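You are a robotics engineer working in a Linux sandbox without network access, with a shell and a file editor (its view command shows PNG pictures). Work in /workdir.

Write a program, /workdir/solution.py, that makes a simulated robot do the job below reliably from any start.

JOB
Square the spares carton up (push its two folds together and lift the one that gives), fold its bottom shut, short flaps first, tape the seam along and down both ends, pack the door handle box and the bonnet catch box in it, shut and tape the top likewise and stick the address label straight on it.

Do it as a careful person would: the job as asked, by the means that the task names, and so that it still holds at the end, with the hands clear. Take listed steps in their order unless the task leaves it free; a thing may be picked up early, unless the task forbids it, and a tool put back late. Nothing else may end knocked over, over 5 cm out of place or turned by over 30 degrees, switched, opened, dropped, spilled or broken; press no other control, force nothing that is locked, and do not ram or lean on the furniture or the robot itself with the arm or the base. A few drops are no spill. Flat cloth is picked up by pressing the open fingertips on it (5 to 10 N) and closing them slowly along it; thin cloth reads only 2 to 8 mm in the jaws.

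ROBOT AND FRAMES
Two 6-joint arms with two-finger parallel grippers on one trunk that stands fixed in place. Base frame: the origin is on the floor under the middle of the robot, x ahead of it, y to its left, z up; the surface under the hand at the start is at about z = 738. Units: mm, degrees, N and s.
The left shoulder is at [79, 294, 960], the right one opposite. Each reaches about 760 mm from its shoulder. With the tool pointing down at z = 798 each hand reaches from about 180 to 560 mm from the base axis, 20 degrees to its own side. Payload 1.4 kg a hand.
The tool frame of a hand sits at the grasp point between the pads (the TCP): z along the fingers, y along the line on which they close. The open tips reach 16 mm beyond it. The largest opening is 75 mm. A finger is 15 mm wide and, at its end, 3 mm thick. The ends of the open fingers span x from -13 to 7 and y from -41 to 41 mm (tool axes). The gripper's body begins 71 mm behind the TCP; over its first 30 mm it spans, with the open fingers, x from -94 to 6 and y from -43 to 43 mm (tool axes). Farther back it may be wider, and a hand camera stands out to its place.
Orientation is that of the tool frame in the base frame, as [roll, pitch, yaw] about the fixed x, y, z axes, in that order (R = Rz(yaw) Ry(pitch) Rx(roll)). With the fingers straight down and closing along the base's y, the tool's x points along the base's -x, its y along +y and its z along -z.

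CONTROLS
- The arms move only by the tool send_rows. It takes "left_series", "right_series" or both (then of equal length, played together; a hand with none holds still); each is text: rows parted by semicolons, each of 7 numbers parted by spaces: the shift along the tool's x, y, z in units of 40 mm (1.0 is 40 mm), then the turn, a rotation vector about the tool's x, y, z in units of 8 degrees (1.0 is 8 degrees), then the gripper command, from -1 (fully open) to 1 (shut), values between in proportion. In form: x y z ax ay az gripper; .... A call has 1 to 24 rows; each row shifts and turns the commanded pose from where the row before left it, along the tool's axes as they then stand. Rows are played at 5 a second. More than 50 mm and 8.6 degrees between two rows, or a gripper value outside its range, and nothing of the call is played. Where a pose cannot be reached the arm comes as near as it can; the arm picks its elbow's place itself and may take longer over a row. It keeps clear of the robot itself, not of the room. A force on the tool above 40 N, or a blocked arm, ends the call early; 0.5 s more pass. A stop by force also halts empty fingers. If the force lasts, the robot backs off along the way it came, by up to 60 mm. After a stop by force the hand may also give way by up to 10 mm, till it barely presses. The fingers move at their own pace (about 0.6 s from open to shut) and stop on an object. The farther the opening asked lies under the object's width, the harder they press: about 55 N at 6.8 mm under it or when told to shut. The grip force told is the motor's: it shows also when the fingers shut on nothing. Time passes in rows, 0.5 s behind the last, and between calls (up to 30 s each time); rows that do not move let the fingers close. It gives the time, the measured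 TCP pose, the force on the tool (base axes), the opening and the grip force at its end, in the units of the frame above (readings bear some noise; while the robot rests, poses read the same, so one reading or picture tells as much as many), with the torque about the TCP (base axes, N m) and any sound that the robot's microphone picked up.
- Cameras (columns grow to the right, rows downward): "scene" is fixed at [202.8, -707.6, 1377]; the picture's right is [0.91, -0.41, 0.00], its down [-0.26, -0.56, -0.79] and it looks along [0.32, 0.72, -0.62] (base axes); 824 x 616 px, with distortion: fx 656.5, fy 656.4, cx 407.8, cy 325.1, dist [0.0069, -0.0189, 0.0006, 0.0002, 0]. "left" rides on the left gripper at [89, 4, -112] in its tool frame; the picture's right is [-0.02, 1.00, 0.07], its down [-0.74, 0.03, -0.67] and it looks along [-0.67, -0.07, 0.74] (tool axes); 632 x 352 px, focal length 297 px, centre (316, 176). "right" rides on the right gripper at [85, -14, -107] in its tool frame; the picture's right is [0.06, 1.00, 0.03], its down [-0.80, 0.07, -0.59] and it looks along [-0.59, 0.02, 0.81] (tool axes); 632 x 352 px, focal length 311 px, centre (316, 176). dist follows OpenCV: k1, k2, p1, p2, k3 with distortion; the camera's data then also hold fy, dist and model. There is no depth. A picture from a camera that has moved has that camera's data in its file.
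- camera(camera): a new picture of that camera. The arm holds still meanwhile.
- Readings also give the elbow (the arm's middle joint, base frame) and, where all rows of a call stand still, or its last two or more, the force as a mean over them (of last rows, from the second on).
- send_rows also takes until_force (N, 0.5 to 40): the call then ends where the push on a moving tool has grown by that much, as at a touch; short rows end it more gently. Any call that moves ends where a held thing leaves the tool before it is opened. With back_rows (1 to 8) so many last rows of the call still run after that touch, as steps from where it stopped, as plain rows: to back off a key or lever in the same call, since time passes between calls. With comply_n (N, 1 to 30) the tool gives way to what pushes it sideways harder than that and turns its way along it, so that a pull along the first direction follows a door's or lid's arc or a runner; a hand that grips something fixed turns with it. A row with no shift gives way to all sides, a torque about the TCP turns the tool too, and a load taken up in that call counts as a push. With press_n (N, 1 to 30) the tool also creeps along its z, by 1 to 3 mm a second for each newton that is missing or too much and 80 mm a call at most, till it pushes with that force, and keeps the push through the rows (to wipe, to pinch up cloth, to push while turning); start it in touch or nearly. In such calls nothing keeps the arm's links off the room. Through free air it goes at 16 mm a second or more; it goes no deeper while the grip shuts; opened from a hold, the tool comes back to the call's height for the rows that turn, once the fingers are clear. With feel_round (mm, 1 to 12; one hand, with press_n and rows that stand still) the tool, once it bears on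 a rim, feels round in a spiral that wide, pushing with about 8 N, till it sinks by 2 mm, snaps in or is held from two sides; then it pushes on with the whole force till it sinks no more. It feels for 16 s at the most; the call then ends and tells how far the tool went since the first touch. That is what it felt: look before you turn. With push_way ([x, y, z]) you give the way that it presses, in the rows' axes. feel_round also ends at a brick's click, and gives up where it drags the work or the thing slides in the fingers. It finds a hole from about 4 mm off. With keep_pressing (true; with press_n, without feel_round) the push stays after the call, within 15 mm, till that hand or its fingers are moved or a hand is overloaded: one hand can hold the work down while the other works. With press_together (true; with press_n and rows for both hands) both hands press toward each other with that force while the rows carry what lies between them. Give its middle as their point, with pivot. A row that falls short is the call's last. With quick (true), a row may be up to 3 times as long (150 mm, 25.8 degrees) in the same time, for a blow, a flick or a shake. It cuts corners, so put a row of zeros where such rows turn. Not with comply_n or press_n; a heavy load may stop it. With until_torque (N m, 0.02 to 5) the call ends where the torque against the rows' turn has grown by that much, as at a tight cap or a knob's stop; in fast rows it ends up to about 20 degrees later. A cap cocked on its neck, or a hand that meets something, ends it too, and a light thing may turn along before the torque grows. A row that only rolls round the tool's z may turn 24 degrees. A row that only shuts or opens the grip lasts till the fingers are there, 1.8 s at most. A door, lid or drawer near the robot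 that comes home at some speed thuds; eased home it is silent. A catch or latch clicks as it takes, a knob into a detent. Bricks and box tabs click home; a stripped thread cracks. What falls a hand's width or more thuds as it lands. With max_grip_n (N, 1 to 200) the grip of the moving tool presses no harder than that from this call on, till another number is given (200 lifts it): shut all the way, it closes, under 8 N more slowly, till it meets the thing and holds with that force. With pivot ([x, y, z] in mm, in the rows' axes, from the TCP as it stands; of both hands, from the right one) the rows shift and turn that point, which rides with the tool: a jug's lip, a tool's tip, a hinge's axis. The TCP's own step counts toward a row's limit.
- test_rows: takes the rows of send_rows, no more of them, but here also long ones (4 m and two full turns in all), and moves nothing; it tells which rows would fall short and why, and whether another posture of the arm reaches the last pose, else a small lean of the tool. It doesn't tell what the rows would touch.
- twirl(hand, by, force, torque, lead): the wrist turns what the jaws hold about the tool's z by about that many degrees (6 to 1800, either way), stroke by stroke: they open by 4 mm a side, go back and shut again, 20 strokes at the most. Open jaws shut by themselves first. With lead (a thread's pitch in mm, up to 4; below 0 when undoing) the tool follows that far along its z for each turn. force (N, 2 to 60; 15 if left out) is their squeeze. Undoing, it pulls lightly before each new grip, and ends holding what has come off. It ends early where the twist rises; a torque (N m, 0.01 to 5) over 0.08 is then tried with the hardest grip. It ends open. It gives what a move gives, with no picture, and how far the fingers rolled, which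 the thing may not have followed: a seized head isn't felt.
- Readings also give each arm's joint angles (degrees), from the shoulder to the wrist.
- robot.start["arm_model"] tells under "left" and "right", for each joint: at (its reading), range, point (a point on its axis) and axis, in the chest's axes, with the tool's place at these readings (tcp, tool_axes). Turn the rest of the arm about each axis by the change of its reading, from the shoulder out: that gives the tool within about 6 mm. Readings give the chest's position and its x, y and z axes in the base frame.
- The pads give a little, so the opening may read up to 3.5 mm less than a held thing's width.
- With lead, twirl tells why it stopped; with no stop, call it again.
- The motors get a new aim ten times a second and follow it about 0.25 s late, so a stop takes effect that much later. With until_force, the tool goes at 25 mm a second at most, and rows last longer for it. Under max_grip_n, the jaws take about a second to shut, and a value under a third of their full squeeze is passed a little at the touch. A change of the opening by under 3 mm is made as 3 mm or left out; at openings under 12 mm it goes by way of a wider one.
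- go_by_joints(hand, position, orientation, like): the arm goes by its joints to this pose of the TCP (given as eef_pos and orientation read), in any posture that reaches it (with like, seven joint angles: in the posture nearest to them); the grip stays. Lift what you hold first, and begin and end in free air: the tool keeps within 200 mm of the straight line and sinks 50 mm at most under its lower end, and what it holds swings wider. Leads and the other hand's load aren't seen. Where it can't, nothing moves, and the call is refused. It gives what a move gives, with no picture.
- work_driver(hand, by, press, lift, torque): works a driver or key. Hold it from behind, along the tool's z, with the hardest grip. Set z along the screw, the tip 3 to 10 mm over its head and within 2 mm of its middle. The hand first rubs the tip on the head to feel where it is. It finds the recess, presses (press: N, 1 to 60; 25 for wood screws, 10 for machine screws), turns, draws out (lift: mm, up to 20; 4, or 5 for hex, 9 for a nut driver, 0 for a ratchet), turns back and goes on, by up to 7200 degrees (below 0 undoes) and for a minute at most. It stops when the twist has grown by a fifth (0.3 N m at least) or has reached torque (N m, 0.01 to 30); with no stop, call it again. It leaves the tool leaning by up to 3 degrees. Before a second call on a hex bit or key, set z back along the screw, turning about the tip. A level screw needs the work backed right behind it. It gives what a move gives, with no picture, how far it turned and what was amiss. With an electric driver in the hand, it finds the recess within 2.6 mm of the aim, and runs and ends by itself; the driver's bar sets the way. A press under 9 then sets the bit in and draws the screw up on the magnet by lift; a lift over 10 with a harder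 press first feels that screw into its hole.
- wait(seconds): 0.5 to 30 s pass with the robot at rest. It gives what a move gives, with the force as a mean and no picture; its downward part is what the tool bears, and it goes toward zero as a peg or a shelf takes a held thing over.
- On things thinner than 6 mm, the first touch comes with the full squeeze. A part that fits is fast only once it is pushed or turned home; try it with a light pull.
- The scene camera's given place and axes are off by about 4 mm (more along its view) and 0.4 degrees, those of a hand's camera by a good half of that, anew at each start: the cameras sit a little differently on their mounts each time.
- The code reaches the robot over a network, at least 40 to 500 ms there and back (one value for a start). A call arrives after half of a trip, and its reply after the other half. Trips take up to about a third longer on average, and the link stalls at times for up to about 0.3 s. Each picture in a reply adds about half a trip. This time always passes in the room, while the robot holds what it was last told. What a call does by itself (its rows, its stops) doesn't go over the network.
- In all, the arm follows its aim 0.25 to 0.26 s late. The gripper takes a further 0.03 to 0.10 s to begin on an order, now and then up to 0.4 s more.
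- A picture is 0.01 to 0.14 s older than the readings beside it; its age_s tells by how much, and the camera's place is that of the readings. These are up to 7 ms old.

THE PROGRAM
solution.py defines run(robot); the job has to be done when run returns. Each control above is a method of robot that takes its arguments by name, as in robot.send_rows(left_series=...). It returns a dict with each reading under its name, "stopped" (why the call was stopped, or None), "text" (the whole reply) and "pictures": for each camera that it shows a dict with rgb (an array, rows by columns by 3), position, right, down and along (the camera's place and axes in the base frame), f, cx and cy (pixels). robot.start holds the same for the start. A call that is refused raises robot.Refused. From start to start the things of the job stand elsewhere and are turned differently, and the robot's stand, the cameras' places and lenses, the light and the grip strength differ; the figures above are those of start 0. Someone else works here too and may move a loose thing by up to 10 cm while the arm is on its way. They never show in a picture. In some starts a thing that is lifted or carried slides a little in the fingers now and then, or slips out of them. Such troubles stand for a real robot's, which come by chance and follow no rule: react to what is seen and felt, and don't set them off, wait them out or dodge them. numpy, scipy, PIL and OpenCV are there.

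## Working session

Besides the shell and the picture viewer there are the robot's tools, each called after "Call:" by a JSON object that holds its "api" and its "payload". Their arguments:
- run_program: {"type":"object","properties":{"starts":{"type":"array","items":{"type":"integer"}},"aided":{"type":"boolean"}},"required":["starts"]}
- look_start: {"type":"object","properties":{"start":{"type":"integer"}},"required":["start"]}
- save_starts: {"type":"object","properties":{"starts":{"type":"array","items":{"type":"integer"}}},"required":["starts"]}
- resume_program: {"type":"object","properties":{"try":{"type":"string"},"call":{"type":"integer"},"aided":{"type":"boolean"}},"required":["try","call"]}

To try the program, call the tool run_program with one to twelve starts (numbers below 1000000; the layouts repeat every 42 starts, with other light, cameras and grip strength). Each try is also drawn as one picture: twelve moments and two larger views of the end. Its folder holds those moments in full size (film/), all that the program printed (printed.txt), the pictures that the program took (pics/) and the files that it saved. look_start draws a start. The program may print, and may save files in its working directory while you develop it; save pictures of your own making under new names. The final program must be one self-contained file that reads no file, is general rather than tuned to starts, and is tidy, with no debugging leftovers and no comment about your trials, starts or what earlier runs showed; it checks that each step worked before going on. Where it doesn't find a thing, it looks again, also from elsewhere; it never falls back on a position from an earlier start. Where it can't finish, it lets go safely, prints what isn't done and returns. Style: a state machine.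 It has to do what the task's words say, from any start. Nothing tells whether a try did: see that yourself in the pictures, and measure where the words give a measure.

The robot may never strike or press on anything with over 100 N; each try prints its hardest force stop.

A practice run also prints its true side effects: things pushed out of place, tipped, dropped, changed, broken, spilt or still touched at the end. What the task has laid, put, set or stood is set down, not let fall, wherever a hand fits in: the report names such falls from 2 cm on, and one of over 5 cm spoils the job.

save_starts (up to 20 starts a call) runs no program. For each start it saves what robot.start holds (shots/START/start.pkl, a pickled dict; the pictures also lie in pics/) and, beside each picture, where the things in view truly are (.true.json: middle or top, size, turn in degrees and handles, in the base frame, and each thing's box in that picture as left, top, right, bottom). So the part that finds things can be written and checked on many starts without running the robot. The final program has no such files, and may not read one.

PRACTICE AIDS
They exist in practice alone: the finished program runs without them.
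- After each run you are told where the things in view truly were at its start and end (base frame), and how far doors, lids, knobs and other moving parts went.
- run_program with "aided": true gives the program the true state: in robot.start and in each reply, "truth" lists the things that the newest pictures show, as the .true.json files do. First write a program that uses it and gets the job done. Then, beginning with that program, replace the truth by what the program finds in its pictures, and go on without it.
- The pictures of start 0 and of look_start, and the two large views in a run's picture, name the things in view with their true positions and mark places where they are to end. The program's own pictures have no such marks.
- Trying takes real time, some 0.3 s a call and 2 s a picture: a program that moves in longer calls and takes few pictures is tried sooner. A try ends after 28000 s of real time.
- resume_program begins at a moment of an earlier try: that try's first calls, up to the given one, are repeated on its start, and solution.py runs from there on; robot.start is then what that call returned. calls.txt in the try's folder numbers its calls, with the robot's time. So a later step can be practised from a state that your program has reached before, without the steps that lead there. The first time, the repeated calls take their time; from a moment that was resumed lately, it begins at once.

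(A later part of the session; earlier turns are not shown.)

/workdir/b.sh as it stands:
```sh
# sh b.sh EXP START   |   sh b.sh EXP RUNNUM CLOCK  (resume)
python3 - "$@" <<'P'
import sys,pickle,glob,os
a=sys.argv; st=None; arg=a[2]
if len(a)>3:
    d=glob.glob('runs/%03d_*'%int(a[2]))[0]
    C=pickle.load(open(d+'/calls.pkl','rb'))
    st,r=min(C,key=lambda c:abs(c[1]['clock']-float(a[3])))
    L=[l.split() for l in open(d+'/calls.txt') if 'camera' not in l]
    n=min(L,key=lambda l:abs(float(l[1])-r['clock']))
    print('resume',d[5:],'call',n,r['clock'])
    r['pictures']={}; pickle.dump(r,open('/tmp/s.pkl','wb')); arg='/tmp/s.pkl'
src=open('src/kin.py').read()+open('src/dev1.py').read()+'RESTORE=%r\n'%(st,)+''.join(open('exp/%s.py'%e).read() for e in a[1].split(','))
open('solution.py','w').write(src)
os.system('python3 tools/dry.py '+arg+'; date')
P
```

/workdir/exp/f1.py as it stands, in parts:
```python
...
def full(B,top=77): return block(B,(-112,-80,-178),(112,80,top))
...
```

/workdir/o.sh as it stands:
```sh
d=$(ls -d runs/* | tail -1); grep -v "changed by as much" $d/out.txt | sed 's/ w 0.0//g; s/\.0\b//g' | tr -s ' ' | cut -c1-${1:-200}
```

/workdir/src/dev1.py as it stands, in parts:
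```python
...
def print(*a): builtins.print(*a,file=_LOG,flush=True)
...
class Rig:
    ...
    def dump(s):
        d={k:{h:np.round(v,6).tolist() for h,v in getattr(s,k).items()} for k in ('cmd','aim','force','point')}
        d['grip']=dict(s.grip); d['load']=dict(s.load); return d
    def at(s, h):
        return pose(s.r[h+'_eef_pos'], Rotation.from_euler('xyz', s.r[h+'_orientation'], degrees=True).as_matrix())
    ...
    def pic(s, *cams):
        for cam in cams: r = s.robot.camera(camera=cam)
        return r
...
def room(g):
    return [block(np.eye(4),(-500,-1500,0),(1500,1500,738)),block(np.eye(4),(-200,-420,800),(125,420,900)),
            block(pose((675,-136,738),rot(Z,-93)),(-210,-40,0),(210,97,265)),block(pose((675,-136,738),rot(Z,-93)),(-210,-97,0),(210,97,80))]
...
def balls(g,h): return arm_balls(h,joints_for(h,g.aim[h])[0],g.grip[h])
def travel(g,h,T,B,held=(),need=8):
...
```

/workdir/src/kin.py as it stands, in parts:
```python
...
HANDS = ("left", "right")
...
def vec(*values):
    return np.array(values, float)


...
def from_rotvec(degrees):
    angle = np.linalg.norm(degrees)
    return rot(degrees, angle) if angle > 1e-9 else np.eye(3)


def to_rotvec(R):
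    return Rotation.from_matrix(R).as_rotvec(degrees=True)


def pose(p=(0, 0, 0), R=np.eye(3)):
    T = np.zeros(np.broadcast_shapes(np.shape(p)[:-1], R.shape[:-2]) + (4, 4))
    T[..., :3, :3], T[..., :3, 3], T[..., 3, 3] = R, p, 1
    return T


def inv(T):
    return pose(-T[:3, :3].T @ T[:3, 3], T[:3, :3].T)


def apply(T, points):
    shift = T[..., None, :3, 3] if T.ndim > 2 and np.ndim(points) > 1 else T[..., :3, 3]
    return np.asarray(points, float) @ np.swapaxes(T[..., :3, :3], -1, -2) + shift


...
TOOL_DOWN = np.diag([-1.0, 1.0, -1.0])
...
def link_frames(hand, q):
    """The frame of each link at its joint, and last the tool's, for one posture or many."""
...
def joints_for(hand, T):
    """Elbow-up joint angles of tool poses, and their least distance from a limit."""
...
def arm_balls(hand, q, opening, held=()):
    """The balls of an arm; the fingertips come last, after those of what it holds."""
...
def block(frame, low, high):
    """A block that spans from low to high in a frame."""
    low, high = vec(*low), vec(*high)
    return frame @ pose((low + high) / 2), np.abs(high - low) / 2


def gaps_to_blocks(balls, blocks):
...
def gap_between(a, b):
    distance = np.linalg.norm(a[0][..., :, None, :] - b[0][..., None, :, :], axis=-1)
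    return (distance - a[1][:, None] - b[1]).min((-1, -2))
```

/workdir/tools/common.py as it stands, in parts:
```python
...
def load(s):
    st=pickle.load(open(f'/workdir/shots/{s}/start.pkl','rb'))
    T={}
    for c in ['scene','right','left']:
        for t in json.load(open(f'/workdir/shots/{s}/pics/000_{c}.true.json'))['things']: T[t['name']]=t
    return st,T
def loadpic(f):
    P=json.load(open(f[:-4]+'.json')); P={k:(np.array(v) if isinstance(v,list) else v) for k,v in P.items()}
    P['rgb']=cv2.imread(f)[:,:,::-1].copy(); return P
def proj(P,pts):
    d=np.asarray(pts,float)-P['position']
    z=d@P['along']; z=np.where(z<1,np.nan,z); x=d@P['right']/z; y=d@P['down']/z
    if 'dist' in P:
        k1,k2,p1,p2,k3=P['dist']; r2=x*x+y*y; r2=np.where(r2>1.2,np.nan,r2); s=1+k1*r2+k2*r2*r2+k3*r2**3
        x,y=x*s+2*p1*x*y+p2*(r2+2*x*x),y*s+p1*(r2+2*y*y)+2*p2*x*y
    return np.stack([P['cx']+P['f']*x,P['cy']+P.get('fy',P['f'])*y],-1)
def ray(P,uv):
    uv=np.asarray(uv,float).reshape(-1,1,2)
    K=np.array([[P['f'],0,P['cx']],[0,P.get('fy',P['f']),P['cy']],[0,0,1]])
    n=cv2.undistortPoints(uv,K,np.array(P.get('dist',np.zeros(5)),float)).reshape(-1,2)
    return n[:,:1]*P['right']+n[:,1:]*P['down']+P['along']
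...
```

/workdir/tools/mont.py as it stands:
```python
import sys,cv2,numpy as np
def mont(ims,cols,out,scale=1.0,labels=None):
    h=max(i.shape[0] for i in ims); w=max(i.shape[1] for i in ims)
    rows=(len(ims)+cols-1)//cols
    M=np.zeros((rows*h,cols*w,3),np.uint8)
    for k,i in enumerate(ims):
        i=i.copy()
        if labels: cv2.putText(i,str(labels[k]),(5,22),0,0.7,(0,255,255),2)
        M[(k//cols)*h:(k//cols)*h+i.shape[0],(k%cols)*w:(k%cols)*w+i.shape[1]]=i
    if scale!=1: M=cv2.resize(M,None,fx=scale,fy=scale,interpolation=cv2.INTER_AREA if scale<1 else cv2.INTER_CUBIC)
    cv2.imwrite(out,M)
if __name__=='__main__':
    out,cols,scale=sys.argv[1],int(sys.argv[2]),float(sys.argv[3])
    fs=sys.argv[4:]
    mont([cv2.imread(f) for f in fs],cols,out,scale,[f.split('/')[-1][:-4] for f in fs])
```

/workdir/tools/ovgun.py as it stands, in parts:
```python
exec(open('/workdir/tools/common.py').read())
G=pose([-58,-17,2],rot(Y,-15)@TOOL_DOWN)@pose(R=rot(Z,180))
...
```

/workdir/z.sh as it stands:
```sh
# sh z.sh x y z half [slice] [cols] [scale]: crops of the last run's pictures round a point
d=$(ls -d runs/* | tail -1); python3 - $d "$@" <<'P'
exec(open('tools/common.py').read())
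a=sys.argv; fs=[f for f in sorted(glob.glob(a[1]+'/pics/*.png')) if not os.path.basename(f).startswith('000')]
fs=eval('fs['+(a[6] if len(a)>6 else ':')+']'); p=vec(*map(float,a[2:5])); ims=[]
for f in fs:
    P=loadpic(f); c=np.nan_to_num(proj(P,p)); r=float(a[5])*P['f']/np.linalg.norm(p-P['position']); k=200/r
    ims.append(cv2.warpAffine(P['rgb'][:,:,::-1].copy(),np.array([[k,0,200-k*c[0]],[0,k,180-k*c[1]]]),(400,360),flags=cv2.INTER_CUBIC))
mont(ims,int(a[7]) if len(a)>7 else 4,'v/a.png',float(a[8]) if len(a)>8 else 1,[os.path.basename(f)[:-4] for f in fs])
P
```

```bash
cd /workdir && sh o.sh 400 | grep -v "^search" && sh z.sh 340 -20 930 190 1:
```

```text
lifted t 239.6 C [334, -116, 865] -43 90 bbf=90 fbf=90 lbf=90 lw=87 rbf=90
 roller [45. -4. 13.] F [ 0. -1. 7.] L [-90. 1. 46.] [-0. -1. -0.] []
# [47, 46, 25] [75, 45, 63]
 ! heard: rip
(0, 12.5, 75, -2, -12) t 249.4 C [334, -116, 865] -43 90 bbf=90 fbf=90 lbf=90 lw=87 rbf=90
 roller [-6. -2. 12.] F [ 2. -0. 9.] L [-60. 100. 31.] [ 1. 1. -0.] []
(-50, 12.5, 55, -2, -12) t 254.2 C [334, -116, 865] -43 90 bbf=90 fbf=90 lbf=90 lw=87 rbf=90
 roller [-63. 5. 8.] F [ 1. -1. 7.] L [-60. 100. 31.] [ 1. 0. -1.] []
 ! heard: snap
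(-92, 12.5, 38, -2, -12) t 258.2 C [333, -114, 867] -43 90 bbf=90 fbf=90 lbf=90 lw=87 rbf=90
 roller [-108. 7. 3.] F [1. 0. 7.] L [-60. 100. 31.] [-0. 0. 0.] []
held t 264.6 C [333, -117, 865] -43 90 bbf=90 fbf=90 lbf=90 lw=87 rbf=90
 roller [-108. 7. 3.] F [ 1. -0. 7.] L [ 4. 18. -1.] [ 0. 0. 22.] []
# [22, 21, 21, 21, 21, 34, 49, 59, 53, 33] [26, 24, 21, 22, 21, 34, 42, 24, 40, 35]
(-105, 12.5, 35, -2, -10) t 266.4 C [333, -117, 865] -43 90 bbf=90 fbf=90 lbf=90 lw=87 rbf=90
 roller [-198. 11. -76.] F [ 1. -0. -4.] L [ 4. 18. -1.] [ 1. 1. 22.] []
(-117, 9, 35, 2, -8) t 267.6 C [333, -117, 865] -43 90 bbf=90 fbf=90 lbf=90 lw=87 rbf=90
 roller [-155. -5. -52.] F [ 3. -1. -4.] L [ 4. 18. -1.] [ 0. 0. 22.] []
 ! heard: rip
(-121, -3, 35, 7, -2) t 269 C [334, -117, 865] -43 90 bbf=90 fbf=90 lbf=90 lw=87 rbf=90
 roller [-117. -7. -16.] F [-6. 0. -4.] L [ 4. 18. -1.] [ 1. 1. 21.] []
(-121, -25, 35, 8, -2) t 270.6 C [334, -117, 865] -43 90 bbf=90 fbf=90 lbf=90 lw=87 rbf=90
 roller [-117. -3. -31.] F [-6. 1. -3.] L [ 4. 18. -1.] [-1. -0. 22.] []
(-121, -55, 35, 8, -2) t 272.6 C [334, -117, 865] -43 90 bbf=90 fbf=90 lbf=90 lw=88 rbf=90
 roller [-118. -4. -59.] F [-6. -0. -4.] L [ 4. 18. -1.] [ 1. 0. 22.] []
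(-121, -57, 50, 8, -2) t 275.6 C [334, -117, 865] -43 90 bbf=90 fbf=90 lbf=90 lw=88 rbf=90
 roller [-115. -5. -60.] F [-8. 1. -4.] L [ 4. 18. -1.] [ 0. 1. 20.] []
 ! heard: snap
(-124, -57, 65, 8, -2) t 278.5 C [334, -117, 865] -43 90 bbf=90 fbf=90 lbf=90 lw=88 rbf=90
 roller [-120. 3. -48.] F [-10. -0. 1.] L [ 4. 18. -1.] [ 1. 0. 21.] []
(-129, -57, 80, 8, -2) t 281.1 C [334, -117, 865] -43 90 bbf=90 fbf=90 lbf=90 lw=88 rbf=90
 roller [-124. 19. -36.] F [-10. -1. 2.] L [ 4. 18. -1.] [ 1. 1. 21.] []
(-150, -57, 70) t 284.2 C [334, -117, 865] -43 90 bbf=90 fbf=90 lbf=90 lw=88 rbf=90
 roller [-154. 1. -57.] F [ 0. -1. -4.] L [ 4. 18. -1.] [ 1. 1. 22.] []
(-150, 30, 60) t 288.3 C [334, -117, 865] -43 90 bbf=90 fbf=90 lbf=90 lw=88 rbf=90
 roller [-154. 1. 30.] F [-1. 1. -4.] L [ 4. 18. -1.] [ 1. 0. 22.] []
```

View /workdir/v/a.png

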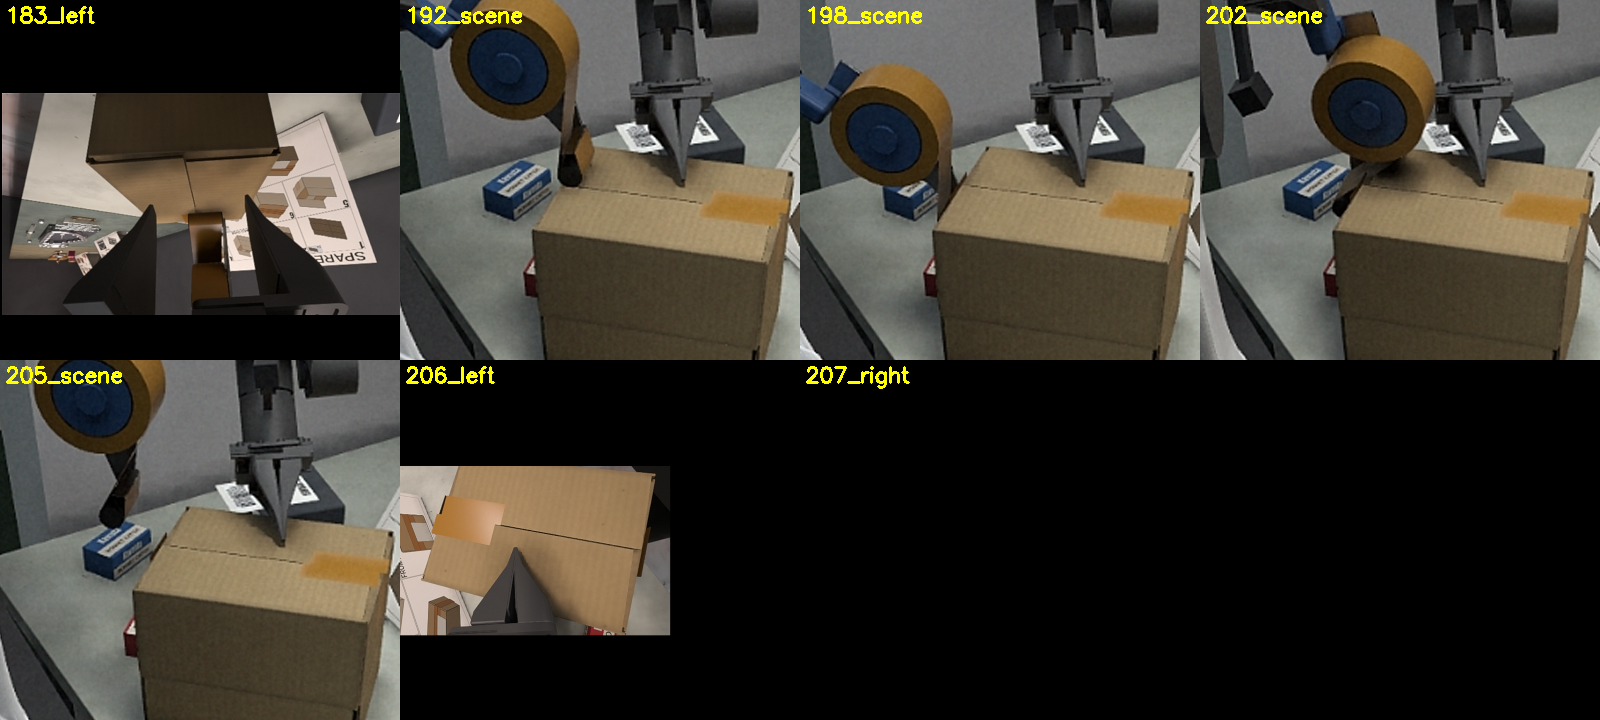

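```bash
cd /workdir
python3 - <<'P'
exec(open('tools/common.py').read())
mont([cv2.imread(f) for f in ('runs/025_start13/pics/138_right.png','runs/031_start13/pics/162_right.png','runs/032_start13/pics/207_right.png','runs/032_start13/pics/206_left.png')],2,'v/a.png',1,['025','031','032','L'])
P
```

```text
(no output)
```

View /workdir/v/a.png

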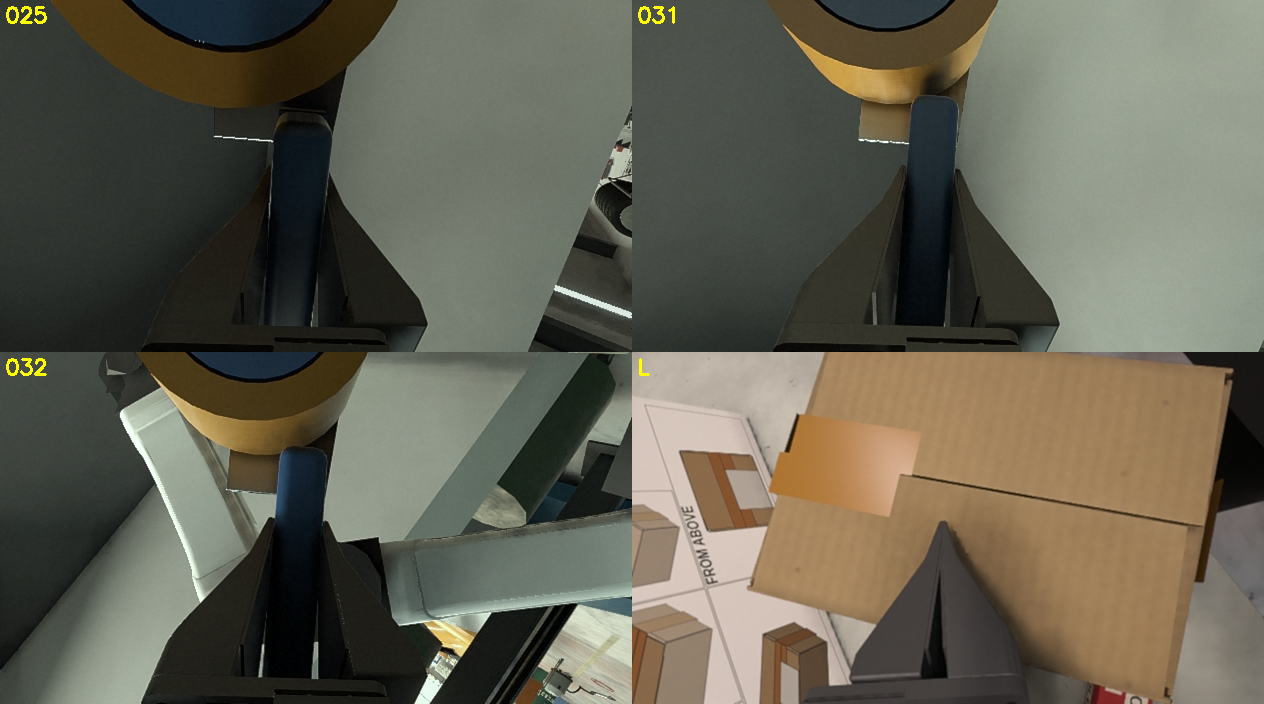

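```bash
cd /workdir && cat > exp/e25.py <<'E'

def main(g):
    rs=np.random.RandomState(3); log=[]
    B=room(g)+[block(np.eye(4),(0,-900,700),(900,900,830)),block(np.eye(4),(300,420,700),(1500,900,2000))]
    for h in HANDS:
        o=HANDS[h=='left']; sg=1 if h=='left' else -1
        travel(g,o,pose((270,-sg*300,1000),TOOL_DOWN),B)
        P=g.robot.start['pictures'][h]; C=inv(pose(g.robot.start[h+'_eef_pos'],Rotation.from_euler('xyz',g.robot.start[h+'_orientation'],degrees=True).as_matrix()))@pose(P['position'],np.column_stack([P['right'],P['down'],P['along']]))
        n=0
        while n<34:
            q=rs.uniform([-75,-30,40,-60,-60,-100],[75,60,150,85,60,100]); T=link_frames(h,q)[-1]; K=T@C
            if abs(joints_for(h,T)[0]-q).max()>1 or K[2,2]>-.4 or K[2,3]>1250: continue
            p=K[:3,3]+K[:3,2]*(760-K[2,3])/K[2,2]
            if np.linalg.norm(p[:2]-(480,-30))>130: continue
            b=arm_balls(h,q,75)
            if gaps_to_blocks(b,B).min()<15 or gap_between(b,balls(g,o))<60: continue
            try: travel(g,h,T,B)
            except RuntimeError: continue
            r=g.pic(h); n+=1; log.append((h,{k:v for k,v in g.r.items() if k not in('pictures','truth')},r.get('truth')))
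    pickle.dump(log,open('log.pkl','wb'))
E
sh b.sh e25 13
```

```text
dry ok 147 calls

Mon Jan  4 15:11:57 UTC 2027
```

Call:
{"api": "run_program", "payload": {"starts": [13,55,97], "aided": true}}

```text
start 13: the program ran to its end; ended at 254 s after 147 calls; force stops 0; side effects: none; picture: runs/033_start13/film.png
truly, at the start (base frame, mm): spares carton middle [394.0, -155.0, 740.0], turned -100.0 degrees; door handle box middle [347.0, 103.0, 755.0], turned -130.0 degrees; spares carton inside top [350.0, -148.0, 817.0], turned -100.0 degrees; bonnet catch box middle [358.0, 258.0, 756.0], turned 29.0 degrees; address label middle [545.0, 205.0, 814.0], turned -101.0 degrees; spares carton left bottom flap middle [316.0, -111.0, 747.0], turned to 0.0 degrees (shut 90.0, open 0.0); spares carton front bottom flap middle [307.0, -140.0, 740.0], turned to 0.0 degrees (shut 90.0, open 0.0); label feeder middle [571.0, 199.0, 776.0], turned -101.0 degrees; spares carton left wall middle [399.0, -126.0, 747.0], turned to 2.0 degrees (shut 90.0, open 0.0); spares carton back bottom flap middle [281.0, -288.0, 749.0], turned to 0.0 degrees (shut 90.0, open 0.0); spares carton right bottom flap middle [280.0, -318.0, 743.0], turned to -0.0 degrees (shut 90.0, open 0.0); spares carton back wall middle [368.0, -303.0, 749.0], turned to 178.0 degrees (shut 90.0, open 0.0); spares carton left top flap middle [483.0, -140.0, 747.0], turned to 0.0 degrees (shut 90.0, open 0.0); spares carton front top flap middle [482.0, -171.0, 740.0], turned to 0.0 degrees (shut 90.0, open 0.0); spares carton right wall middle [363.0, -333.0, 743.0], turned to 2.0 degrees (shut 90.0, open 0.0); spares carton back top flap middle [456.0, -318.0, 749.0],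 turned to 0.0 degrees (shut 90.0, open 0.0)
truly, at the end (base frame, mm): spares carton middle [394.0, -155.0, 740.0], turned -100.0 degrees; door handle box middle [347.0, 103.0, 755.0], turned -130.0 degrees; spares carton inside top [350.0, -148.0, 817.0], turned -100.0 degrees; bonnet catch box middle [358.0, 258.0, 756.0], turned 29.0 degrees; address label middle [545.0, 205.0, 814.0], turned -101.0 degrees; spares carton left wall middle [399.0, -126.0, 747.0], turned to 2.0 degrees (shut 90.0, open 0.0); spares carton left top flap middle [483.0, -140.0, 747.0], turned to 0.0 degrees (shut 90.0, open 0.0); spares carton left bottom flap middle [316.0, -111.0, 747.0], turned to 0.0 degrees (shut 90.0, open 0.0); spares carton front top flap middle [482.0, -171.0, 740.0], turned to 0.0 degrees (shut 90.0, open 0.0); spares carton front bottom flap middle [307.0, -140.0, 740.0], turned to 0.0 degrees (shut 90.0, open 0.0); label feeder middle [571.0, 199.0, 776.0], turned -101.0 degrees; leaflet middle [674.0, -136.0, 871.0], turned -93.0 degrees; spares carton back wall middle [368.0, -303.0, 749.0], turned to 178.0 degrees (shut 90.0, open 0.0); spares carton back top flap middle [456.0, -318.0, 749.0], turned to 0.0 degrees (shut 90.0, open 0.0); spares carton back bottom flap middle [281.0, -288.0, 749.0], turned to 0.0 degrees (shut 90.0, open 0.0); spares carton right wall middle [363.0, -333.0, 743.0], turned to 2.0 degrees (shut 90.0, open 0.0)
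truly, parts that move: spares carton left bottom flap turns from 90 (shut) to 0 (open) degrees: 0 at the start, 0 to 0 on the way, 0 at the end; spares carton front bottom flap turns from 90 (shut) to 0 (open) degrees: 0 at the start, 0 to 0 on the way, 0 at the end; spares carton left wall turns from 90 (shut) to 0 (open) degrees: 2 at the start, 2 to 2 on the way, 2 at the end; spares carton back bottom flap turns from 90 (shut) to 0 (open) degrees: 0 at the start, 0 to 0 on the way, 0 at the end; spares carton right bottom flap turns from 90 (shut) to 0 (open) degrees: -0 at the start, -0 to -0 on the way, -0 at the end; spares carton back wall turns from 90 (shut) to 0 (open) degrees: 178 at the start, 178 to 178 on the way, 178 at the end; spares carton left top flap turns from 90 (shut) to 0 (open) degrees: 0 at the start, 0 to 0 on the way, 0 at the end; spares carton front top flap turns from 90 (shut) to 0 (open) degrees: 0 at the start, 0 to 0 on the way, 0 at the end

start 55: the program ran to its end; ended at 268 s after 144 calls; force stops 0; side effects: none; picture: runs/033_start55/film.png
truly, at the start (base frame, mm): spares carton middle [394.0, -155.0, 740.0], turned -100.0 degrees; door handle box middle [347.0, 103.0, 755.0], turned -130.0 degrees; spares carton inside top [350.0, -148.0, 817.0], turned -100.0 degrees; bonnet catch box middle [358.0, 258.0, 756.0], turned 29.0 degrees; address label middle [545.0, 205.0, 814.0], turned -101.0 degrees; spares carton left bottom flap middle [316.0, -111.0, 747.0], turned to 0.0 degrees (shut 90.0, open 0.0); spares carton front bottom flap middle [307.0, -140.0, 740.0], turned to 0.0 degrees (shut 90.0, open 0.0); spares carton left wall middle [399.0, -126.0, 747.0], turned to 2.0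 degrees (shut 90.0, open 0.0); spares carton back bottom flap middle [281.0, -288.0, 749.0], turned to 0.0 degrees (shut 90.0, open 0.0); spares carton back wall middle [368.0, -303.0, 749.0], turned to 178.0 degrees (shut 90.0, open 0.0); spares carton left top flap middle [483.0, -140.0, 747.0], turned to 0.0 degrees (shut 90.0, open 0.0); spares carton front top flap middle [482.0, -171.0, 740.0], turned to 0.0 degrees (shut 90.0, open 0.0); spares carton back top flap middle [456.0, -318.0, 749.0], turned to 0.0 degrees (shut 90.0, open 0.0); label feeder middle [571.0, 199.0, 776.0], turned -101.0 degrees; leaflet middle [674.0, -136.0, 871.0], turned -93.0 degrees
truly, at the end (base frame, mm): spares carton middle [394.0, -155.0, 740.0], turned -100.0 degrees; door handle box middle [347.0, 103.0, 755.0], turned -130.0 degrees; spares carton inside top [350.0, -148.0, 817.0], turned -100.0 degrees; bonnet catch box middle [358.0, 258.0, 756.0], turned 29.0 degrees; address label middle [545.0, 205.0, 814.0], turned -101.0 degrees; spares carton back bottom flap middle [281.0, -288.0, 749.0], turned to 0.0 degrees (shut 90.0, open 0.0); spares carton right bottom flap middle [280.0, -318.0, 743.0], turned to -0.0 degrees (shut 90.0, open 0.0); spares carton back wall middle [368.0, -303.0, 749.0], turned to 178.0 degrees (shut 90.0, open 0.0); spares carton right wall middle [363.0, -333.0, 743.0], turned to 2.0 degrees (shut 90.0, open 0.0); spares carton front bottom flap middle [307.0, -140.0, 740.0], turned to 0.0 degrees (shut 90.0, open 0.0); spares carton back top flap middle [456.0, -318.0, 749.0], turned to 0.0 degrees (shut 90.0, open 0.0); spares carton left bottom flap middle [316.0, -111.0, 747.0], turned to 0.0 degrees (shut 90.0, open 0.0); spares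 carton left wall middle [399.0, -126.0, 747.0], turned to 2.0 degrees (shut 90.0, open 0.0); spares carton front top flap middle [482.0, -171.0, 740.0], turned to 0.0 degrees (shut 90.0, open 0.0); spares carton left top flap middle [483.0, -140.0, 747.0], turned to 0.0 degrees (shut 90.0, open 0.0); blue tape gun middle [487.0, -555.0, 767.0], turned -15.0 degrees
truly, parts that move: spares carton left bottom flap turns from 90 (shut) to 0 (open) degrees: 0 at the start, 0 to 0 on the way, 0 at the end; spares carton front bottom flap turns from 90 (shut) to 0 (open) degrees: 0 at the start, 0 to 0 on the way, 0 at the end; spares carton left wall turns from 90 (shut) to 0 (open) degrees: 2 at the start, 2 to 2 on the way, 2 at the end; spares carton back bottom flap turns from 90 (shut) to 0 (open) degrees: 0 at the start, 0 to 0 on the way, 0 at the end; spares carton back wall turns from 90 (shut) to 0 (open) degrees: 178 at the start, 178 to 178 on the way, 178 at the end; spares carton left top flap turns from 90 (shut) to 0 (open) degrees: 0 at the start, 0 to 0 on the way, 0 at the end; spares carton front top flap turns from 90 (shut) to 0 (open) degrees: 0 at the start, 0 to 0 on the way, 0 at the end; spares carton back top flap turns from 90 (shut) to 0 (open) degrees: 0 at the start, 0 to 0 on the way, 0 at the end

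start 97: the program ran to its end; ended at 254 s after 145 calls; force stops 0; side effects: none; picture: runs/033_start97/film.png
truly, at the start (base frame, mm): spares carton middle [394.0, -155.0, 740.0], turned -100.0 degrees; door handle box middle [347.0, 103.0, 755.0], turned -130.0 degrees; spares carton inside top [350.0, -148.0, 817.0], turned -100.0 degrees; bonnet catch box middle [358.0, 258.0, 756.0], turned 29.0 degrees; address label middle [545.0, 205.0, 814.0], turned -101.0 degrees; spares carton left wall middle [399.0, -126.0, 747.0], turned to 2.0 degrees (shut 90.0, open 0.0); spares carton left bottom flap middle [316.0, -111.0, 747.0], turned to 0.0 degrees (shut 90.0, open 0.0); spares carton front bottom flap middle [307.0, -140.0, 740.0], turned to 0.0 degrees (shut 90.0, open 0.0); spares carton back wall middle [368.0, -303.0, 749.0], turned to 178.0 degrees (shut 90.0, open 0.0); spares carton left top flap middle [483.0, -140.0, 747.0], turned to 0.0 degrees (shut 90.0, open 0.0); spares carton front top flap middle [482.0, -171.0, 740.0], turned to 0.0 degrees (shut 90.0, open 0.0); spares carton back bottom flap middle [281.0, -288.0, 749.0], turned to 0.0 degrees (shut 90.0, open 0.0); spares carton back top flap middle [456.0, -318.0, 749.0], turned to 0.0 degrees (shut 90.0, open 0.0); label feeder middle [571.0, 199.0, 776.0], turned -101.0 degrees; leaflet middle [674.0, -136.0, 871.0], turned -93.0 degrees
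truly, at the end (base frame, mm): spares carton middle [394.0, -155.0, 740.0], turned -100.0 degrees; door handle box middle [347.0, 103.0, 755.0], turned -130.0 degrees; spares carton inside top [350.0, -148.0, 817.0], turned -100.0 degrees; bonnet catch box middle [358.0, 258.0, 756.0], turned 29.0 degrees; address label middle [545.0, 205.0, 814.0], turned -101.0 degrees; spares carton front bottom flap middle [307.0, -140.0, 740.0], turned to 0.0 degrees (shut 90.0, open 0.0); spares carton left bottom flap middle [316.0, -111.0, 747.0], turned to 0.0 degrees (shut 90.0, open 0.0); spares carton back bottom flap middle [281.0, -288.0, 749.0], turned to 0.0 degrees (shut 90.0, open 0.0); spares carton left wall middle [399.0, -126.0, 747.0], turned to 2.0 degrees (shut 90.0, open 0.0); spares carton back wall middle [368.0, -303.0, 749.0], turned to 178.0 degrees (shut 90.0, open 0.0); spares carton left top flap middle [483.0, -140.0, 747.0], turned to 0.0 degrees (shut 90.0, open 0.0); spares carton front top flap middle [482.0, -171.0, 740.0], turned to 0.0 degrees (shut 90.0, open 0.0); spares carton back top flap middle [456.0, -318.0, 749.0], turned to 0.0 degrees (shut 90.0, open 0.0); label feeder middle [571.0, 199.0, 776.0], turned -101.0 degrees
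truly, parts that move: spares carton left wall turns from 90 (shut) to 0 (open) degrees: 2 at the start, 2 to 2 on the way, 2 at the end; spares carton left bottom flap turns from 90 (shut) to 0 (open) degrees: 0 at the start, 0 to 0 on the way, 0 at the end; spares carton front bottom flap turns from 90 (shut) to 0 (open) degrees: 0 at the start, 0 to 0 on the way, 0 at the end; spares carton back wall turns from 90 (shut) to 0 (open) degrees: 178 at the start, 178 to 178 on the way, 178 at the end; spares carton left top flap turns from 90 (shut) to 0 (open) degrees: 0 at the start, 0 to 0 on the way, 0 at the end; spares carton front top flap turns from 90 (shut) to 0 (open) degrees: 0 at the start, 0 to 0 on the way, 0 at the end; spares carton back bottom flap turns from 90 (shut) to 0 (open) degrees: 0 at the start, 0 to 0 on the way, 0 at the end; spares carton back top flap turns from 90 (shut) to 0 (open) degrees: 0 at the start, 0 to 0 on the way, 0 at the end
```

```bash
cd /workdir && cat > /tmp/m.py <<'P'
exec(open('tools/common.py').read())
import time
print(cv2.__version__)
ims=[]
for s in (13,55,97):
    fs=sorted(glob.glob('runs/033_start%d/pics/*.png'%s))[3:]
    for f in fs[2::18]:
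        im=cv2.imread(f); t=time.time(); k,d=cv2.SIFT_create(contrastThreshold=.015).detectAndCompute(cv2.cvtColor(im,cv2.COLOR_BGR2GRAY),None); print(len(k),round(time.time()-t,2),end='; ')
        for p in k: cv2.circle(im,(int(p.pt[0]),int(p.pt[1])),2,(0,0,255),1)
        ims.append(im)
mont(ims,4,'v/a.png',.62)
print(open(fs[3][:-4]+'.json').read())
L=pickle.load(open('runs/033_start13/log.pkl','rb')); print(L[0][1]['text'])
P
python3 /tmp/m.py
```

```text
4.12.0
701 0.05; 808 0.06; 418 0.04; 436 0.03; 872 0.04; 1030 0.04; 811 0.04; 732 0.04; 693 0.04; 1077 0.04; 815 0.04; 651 0.04; {"position": [138.4, -32.3, 992.4], "right": [-0.3631, 0.5991, -0.7136], "down": [0.382, 0.7942, 0.4725], "along": [0.8498, -0.101, -0.5173], "f": 346.8, "cx": 316.0, "cy": 176.0, "age_s": 0.015}
clock: 4.5
left_eef_pos: [268.6, 167.5, 988.8]
left_orientation: [-130.4, -11.4, -177.6]
left_force: [0.3, 0.0, 0.0]
left_moment: [0.04, 0.02, -0.01]
left_width: 74.9
left_grasp_force: 0.1
left_joint angles: [0.7, 3.0, 0.0, 115.5, 69.2, 39.9, 4.7]
left_elbow: [94.0, 300.1, 1223.9]
right_eef_pos: [269.9, -301.0, 1000.1]
right_orientation: [-179.6, -0.3, 180.0]
right_force: [-0.2, 0.4, -0.5]
right_moment: [-0.02, 0.01, 0.01]
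right_width: 74.9
right_grasp_force: 0.0
right_joint angles: [0.0, -3.6, 0.0, 103.6, 80.3, 90.4, 0.1]
right_elbow: [64.0, -300.2, 1222.9]
left joints allow a turn about the tool's z of: [130.0, -120.0]
chest position: [0.0, -0.0, 959.9]
chest axes: [[1.0, 0.0, 0.0], [0.0, 1.0, 0.0], [0.0, 0.0, 1.0]]
```

View /workdir/v/a.png

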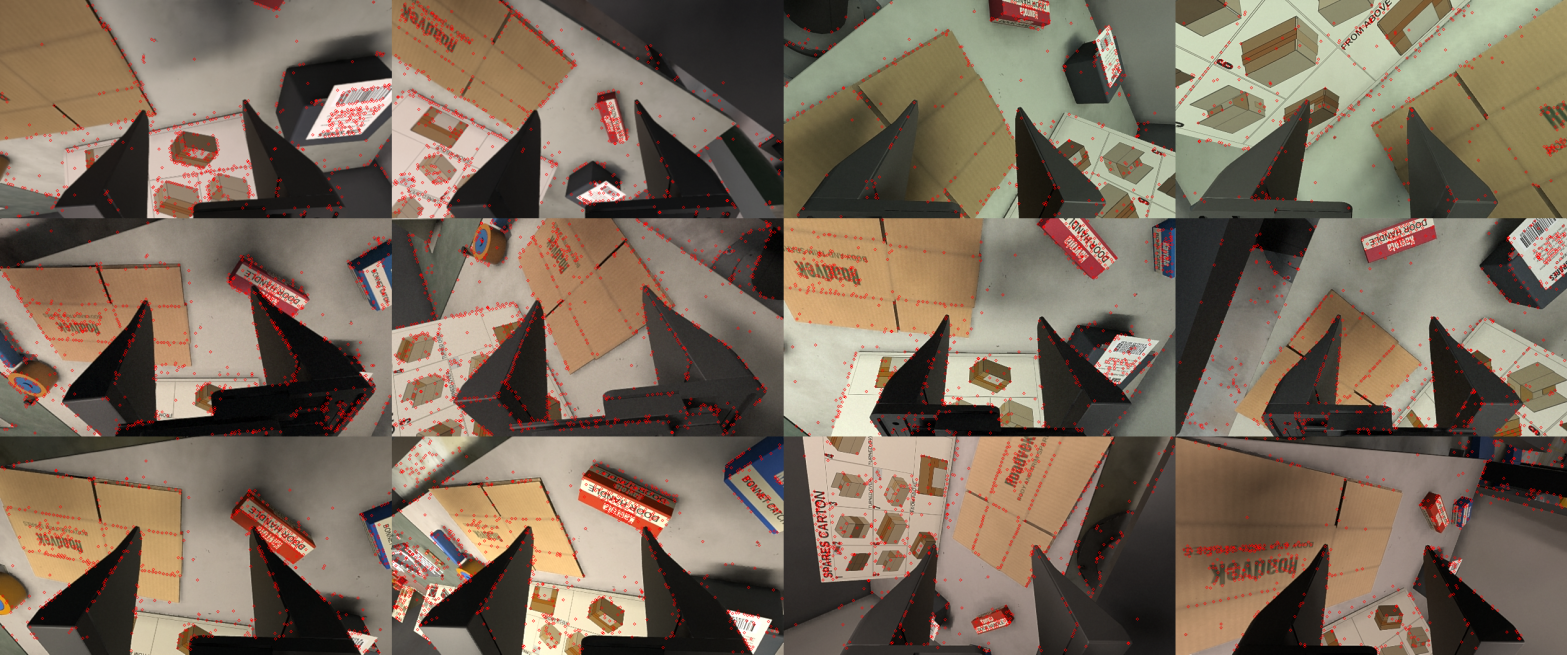

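```bash
cd /workdir && cat > /tmp/m.py <<'P'
exec(open('tools/common.py').read())
ims=[]
for s,i in ((13,2),(13,38),(97,20)):
    fs=sorted(glob.glob('runs/033_start%d/pics/*.png'%s))[3:]; L=pickle.load(open('runs/033_start%d/log.pkl'%s,'rb'))
    h,r,_=L[i]; P=loadpic(fs[i]); A=pose(r[h+'_eef_pos'],Rotation.from_euler('xyz',r[h+'_orientation'],degrees=True).as_matrix())
    ys=np.arange(-90,90,.4); zs=np.arange(30,-100,-.4); Yy,Zz=np.meshgrid(ys,zs)
    uv=np.nan_to_num(proj(P,apply(A,np.stack([0*Yy+6,Yy,Zz],-1)))).astype(np.float32); im=cv2.remap(P['rgb'][:,:,::-1].copy(),uv[...,0],uv[...,1],cv2.INTER_CUBIC); im=(255*(im/255)**.6).astype(np.uint8)
    for y in range(-80,81,10):
        for z in range(-90,30,10): cv2.circle(im,(int((y+90)/.4),int((30-z)/.4)),2 if y%40==0 and z%40==0 else 1,(0,0,255),-1)
    ims.append(im)
mont(ims,3,'v/a.png',1)
P
python3 /tmp/m.py
```

```text
(no output)
```

View /workdir/v/a.png

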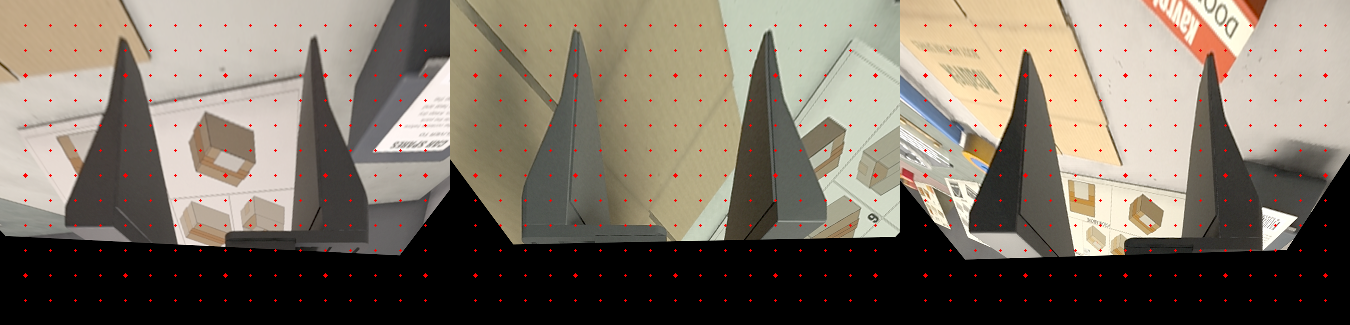

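```bash
cd /workdir
cat > tools/ba.py <<'P'
exec(open('/workdir/tools/common.py').read())
import scipy.sparse as sp, scipy.sparse.linalg as spl
from scipy.sparse.csgraph import connected_components
def tool(r,h): return pose(r[h+'_eef_pos'],Rotation.from_euler('xyz',r[h+'_orientation'],degrees=True).as_matrix())
def cam(P):
    U,_,V=np.linalg.svd(np.column_stack([P['right'],P['down'],P['along']])); return pose(P['position'],U@V)
def fmask(P,A,w):
    m=np.full(P['rgb'].shape[:2],255,np.uint8)
    for s in (1,-1):
        pts=[(x,s*(w/2+y),z) for x,y,z in ((9,-4,22),(9,7,22),(-14,-4,20),(9,29,-52),(9,29,-66),(9,-4,-66),(-60,-4,-35),(-94,-4,-44))]
        cv2.fillConvexPoly(m,cv2.convexHull(np.nan_to_num(proj(P,apply(A,pts))).astype(np.int32)),0)
    cv2.fillConvexPoly(m,cv2.convexHull(np.nan_to_num(proj(P,apply(A,[(8,y,z) for y in(-66,66) for z in(-56,-90)]))).astype(np.int32)),0)
    return m
s=int(sys.argv[1]); d='runs/033_start%d/'%s
fs=sorted(glob.glob(d+'pics/*.png'))[3:]; L=pickle.load(open(d+'log.pkl','rb'))
V=[]
for f,(h,r,_) in list(zip(fs,L))+[(d+'pics/000_scene.png',('scene',None,None))]:
    P=loadpic(f); m=fmask(P,tool(r,h),75) if r else None
    k,de=cv2.SIFT_create(contrastThreshold=.015).detectAndCompute(cv2.cvtColor(P['rgb'],cv2.COLOR_RGB2GRAY),m)
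    C=cam(P); n=ray(P,[p.pt for p in k])@C[:3,:3]
    V.append(dict(h=h,r=r,P=P,C=C,n=n[:,:2]/n[:,2:],d=np.sqrt(de/de.sum(1,keepdims=True)),f=P['f']))
off=np.cumsum([0]+[len(v['n']) for v in V]); E=[]
for i in range(len(V)):
    for j in range(i):
        a,b=V[i],V[j]; D=np.sqrt(np.maximum(2-2*a['d']@b['d'].T,0)); o=D.argmin(1); p=np.partition(D,1,1)
        ok=np.nonzero((p[:,0]<.75*p[:,1])&(D.argmin(0)[o]==np.arange(len(o))))[0]
        if len(ok)<16: continue
        Em,inl=cv2.findEssentialMat(a['n'][ok],b['n'][o[ok]],np.eye(3),cv2.RANSAC,.999,1.2/330)
        ok=ok[inl.ravel()>0]
        if len(ok)>=16: E.append(np.c_[off[i]+ok,off[j]+o[ok]])
print(len(E),'pairs'); E=np.vstack(E); N=off[-1]
_,lab=connected_components(sp.coo_matrix((np.ones(len(E)),E.T),(N,N)),directed=False)
view=np.repeat(np.arange(len(V)),np.diff(off)); n=np.vstack([v['n'] for v in V]); keep=np.bincount(lab)[lab]>=3
view,n,pt=view[keep],n[keep],np.unique(lab[keep],return_inverse=True)[1]; M=pt.max()+1
C0=np.array([v['C'] for v in V]); C=C0.copy(); f=np.array([v['f'] for v in V])[view]
def tri(C,w):
    d=np.einsum('nij,nj->ni',C[view,:3,:3],np.c_[n,np.ones(len(n))]); d/=np.linalg.norm(d,axis=1)[:,None]
    A=(np.eye(3)-d[:,:,None]*d[:,None])*w[:,None,None]; S=np.zeros((M,3,3))+np.eye(3)*1e-7; b=np.zeros((M,3))+1e-7*vec(500,0,750)
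    np.add.at(S,pt,A); np.add.at(b,pt,np.einsum('nij,nj->ni',A,C[view,:3,3])); return np.linalg.solve(S,b[...,None])[...,0]
w=np.ones(len(n)); nv=len(V); pp=np.zeros(2)
for it,sc in enumerate([40,30,20,15,10,7,5,3,2,1.5,1,1,.8,.8,.8,.8]):
    Xw=tri(C,w); R=C[view,:3,:3]; dd=Xw[pt]-C[view,:3,3]; c=np.einsum('nji,nj->ni',R,dd); z=np.maximum(c[:,2],30)
    e=(c[:,:2]/z[:,None]-n)*f[:,None]; w=1/(1+(e**2).sum(1)/sc**2)**2*(c[:,2]>30)+1e-6
    Jp=np.zeros((len(n),2,3)); Jp[:,0,0]=Jp[:,1,1]=f/z; Jp[:,:,2]=-c[:,:2]*(f/z**2)[:,None]; Jx=Jp@R.transpose(0,2,1)
    Jc=np.concatenate([-Jx,np.cross(Jx,dd[:,None,:])*np.pi/180],2)
    rows=np.arange(2*len(n)).reshape(-1,2,1); sw=np.sqrt(w)[:,None,None]
    J=sp.coo_matrix(((np.concatenate([Jc,Jx,np.broadcast_to(-np.eye(2),(len(n),2,2))],2)*sw).ravel(),(np.broadcast_to(rows,(len(n),2,11)).ravel(),np.broadcast_to(np.c_[view[:,None]*6+np.arange(6),nv*6+pt[:,None]*3+np.arange(3),0*pt[:,None]+nv*6+M*3+np.arange(2)][:,None],(len(n),2,11)).ravel()))).tocsr()
    pr=np.r_[np.tile([1/100]*3+[1/9]*3,nv)*.25,np.full(3*M,1e-6),1,1]; x0=np.r_[np.array([np.r_[a[:3,3]-b[:3,3],to_rotvec(a[:3,:3]@b[:3,:3].T)] for a,b in zip(C,C0)]).ravel(),np.zeros(3*M+2)]
    dx=spl.spsolve((J.T@J+sp.diags(pr)).tocsc(),-J.T@(e*sw[:,0]).ravel()-pr*x0)
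    for i in range(nv): C[i]=pose(C[i,:3,3]+dx[6*i:6*i+3],from_rotvec(dx[6*i+3:6*i+6])@C[i,:3,:3])
    n=n+dx[-2:]/f[:,None]; pp+=dx[-2:]
good=np.bincount(view,w>.15,nv); print('pp',pp.round(2).tolist(),'median err',np.median(np.linalg.norm(e,axis=1)).round(2),'inl',(w>.15).mean().round(2),good.astype(int))
pickle.dump(dict(C=C,C0=C0,good=good,h=[v['h'] for v in V],r=[v['r'] for v in V],X=Xw[np.bincount(pt,w>.15)>=3]),open('/tmp/ba%d.pkl'%s,'wb'))
P
for s in 13 55 97; do python3 tools/ba.py $s; done
```

```text
908 pairs
pp [0.26, 0.1] median err 0.37 inl 0.68 [185 246  79 129 141 210 254 258 155 206 181 110 244 264 207 168 159 374 226 298 227 185 214 366 147 182  10 137 218 183  47 186 269 200  54  76  51 263  72 115 241  49
 173 167 102  92 205  82  67 143  30   8 109 115   0 113  56 152  16 101  85  53  51 129  79  57  99  71 183]
549 pairs
pp [0.03, 0.1] median err 0.31 inl 0.73 [129  31  83  62 186 117  79 114  58  57  60 105  34  53  49 145  84  56  75 148  86 180  65   0  86 103 150  20  90 102 134 189  95  52 277 251  39 192 196  50 125   2
 188  94 187 128   4 105   0 122  55 182   0  87  36 200  83  78  28  81  76  51 136 166  68 204  90 103 140]
691 pairs
pp [0.29, 0.33] median err 0.3 inl 0.73 [127  56  98  91 226 131  67 105  38 143  66 110 146  47 116  63  31 122  90 105 134 181   0 131  79  11  56 150 229 107  88 146 189 114 118  85 293 117 298 254 250  68
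 100  48 234  97  79 208 142  37 154   0 189  56 204  36  86  99  86 226  90 100  83  73  93  85 158 185 135]
```

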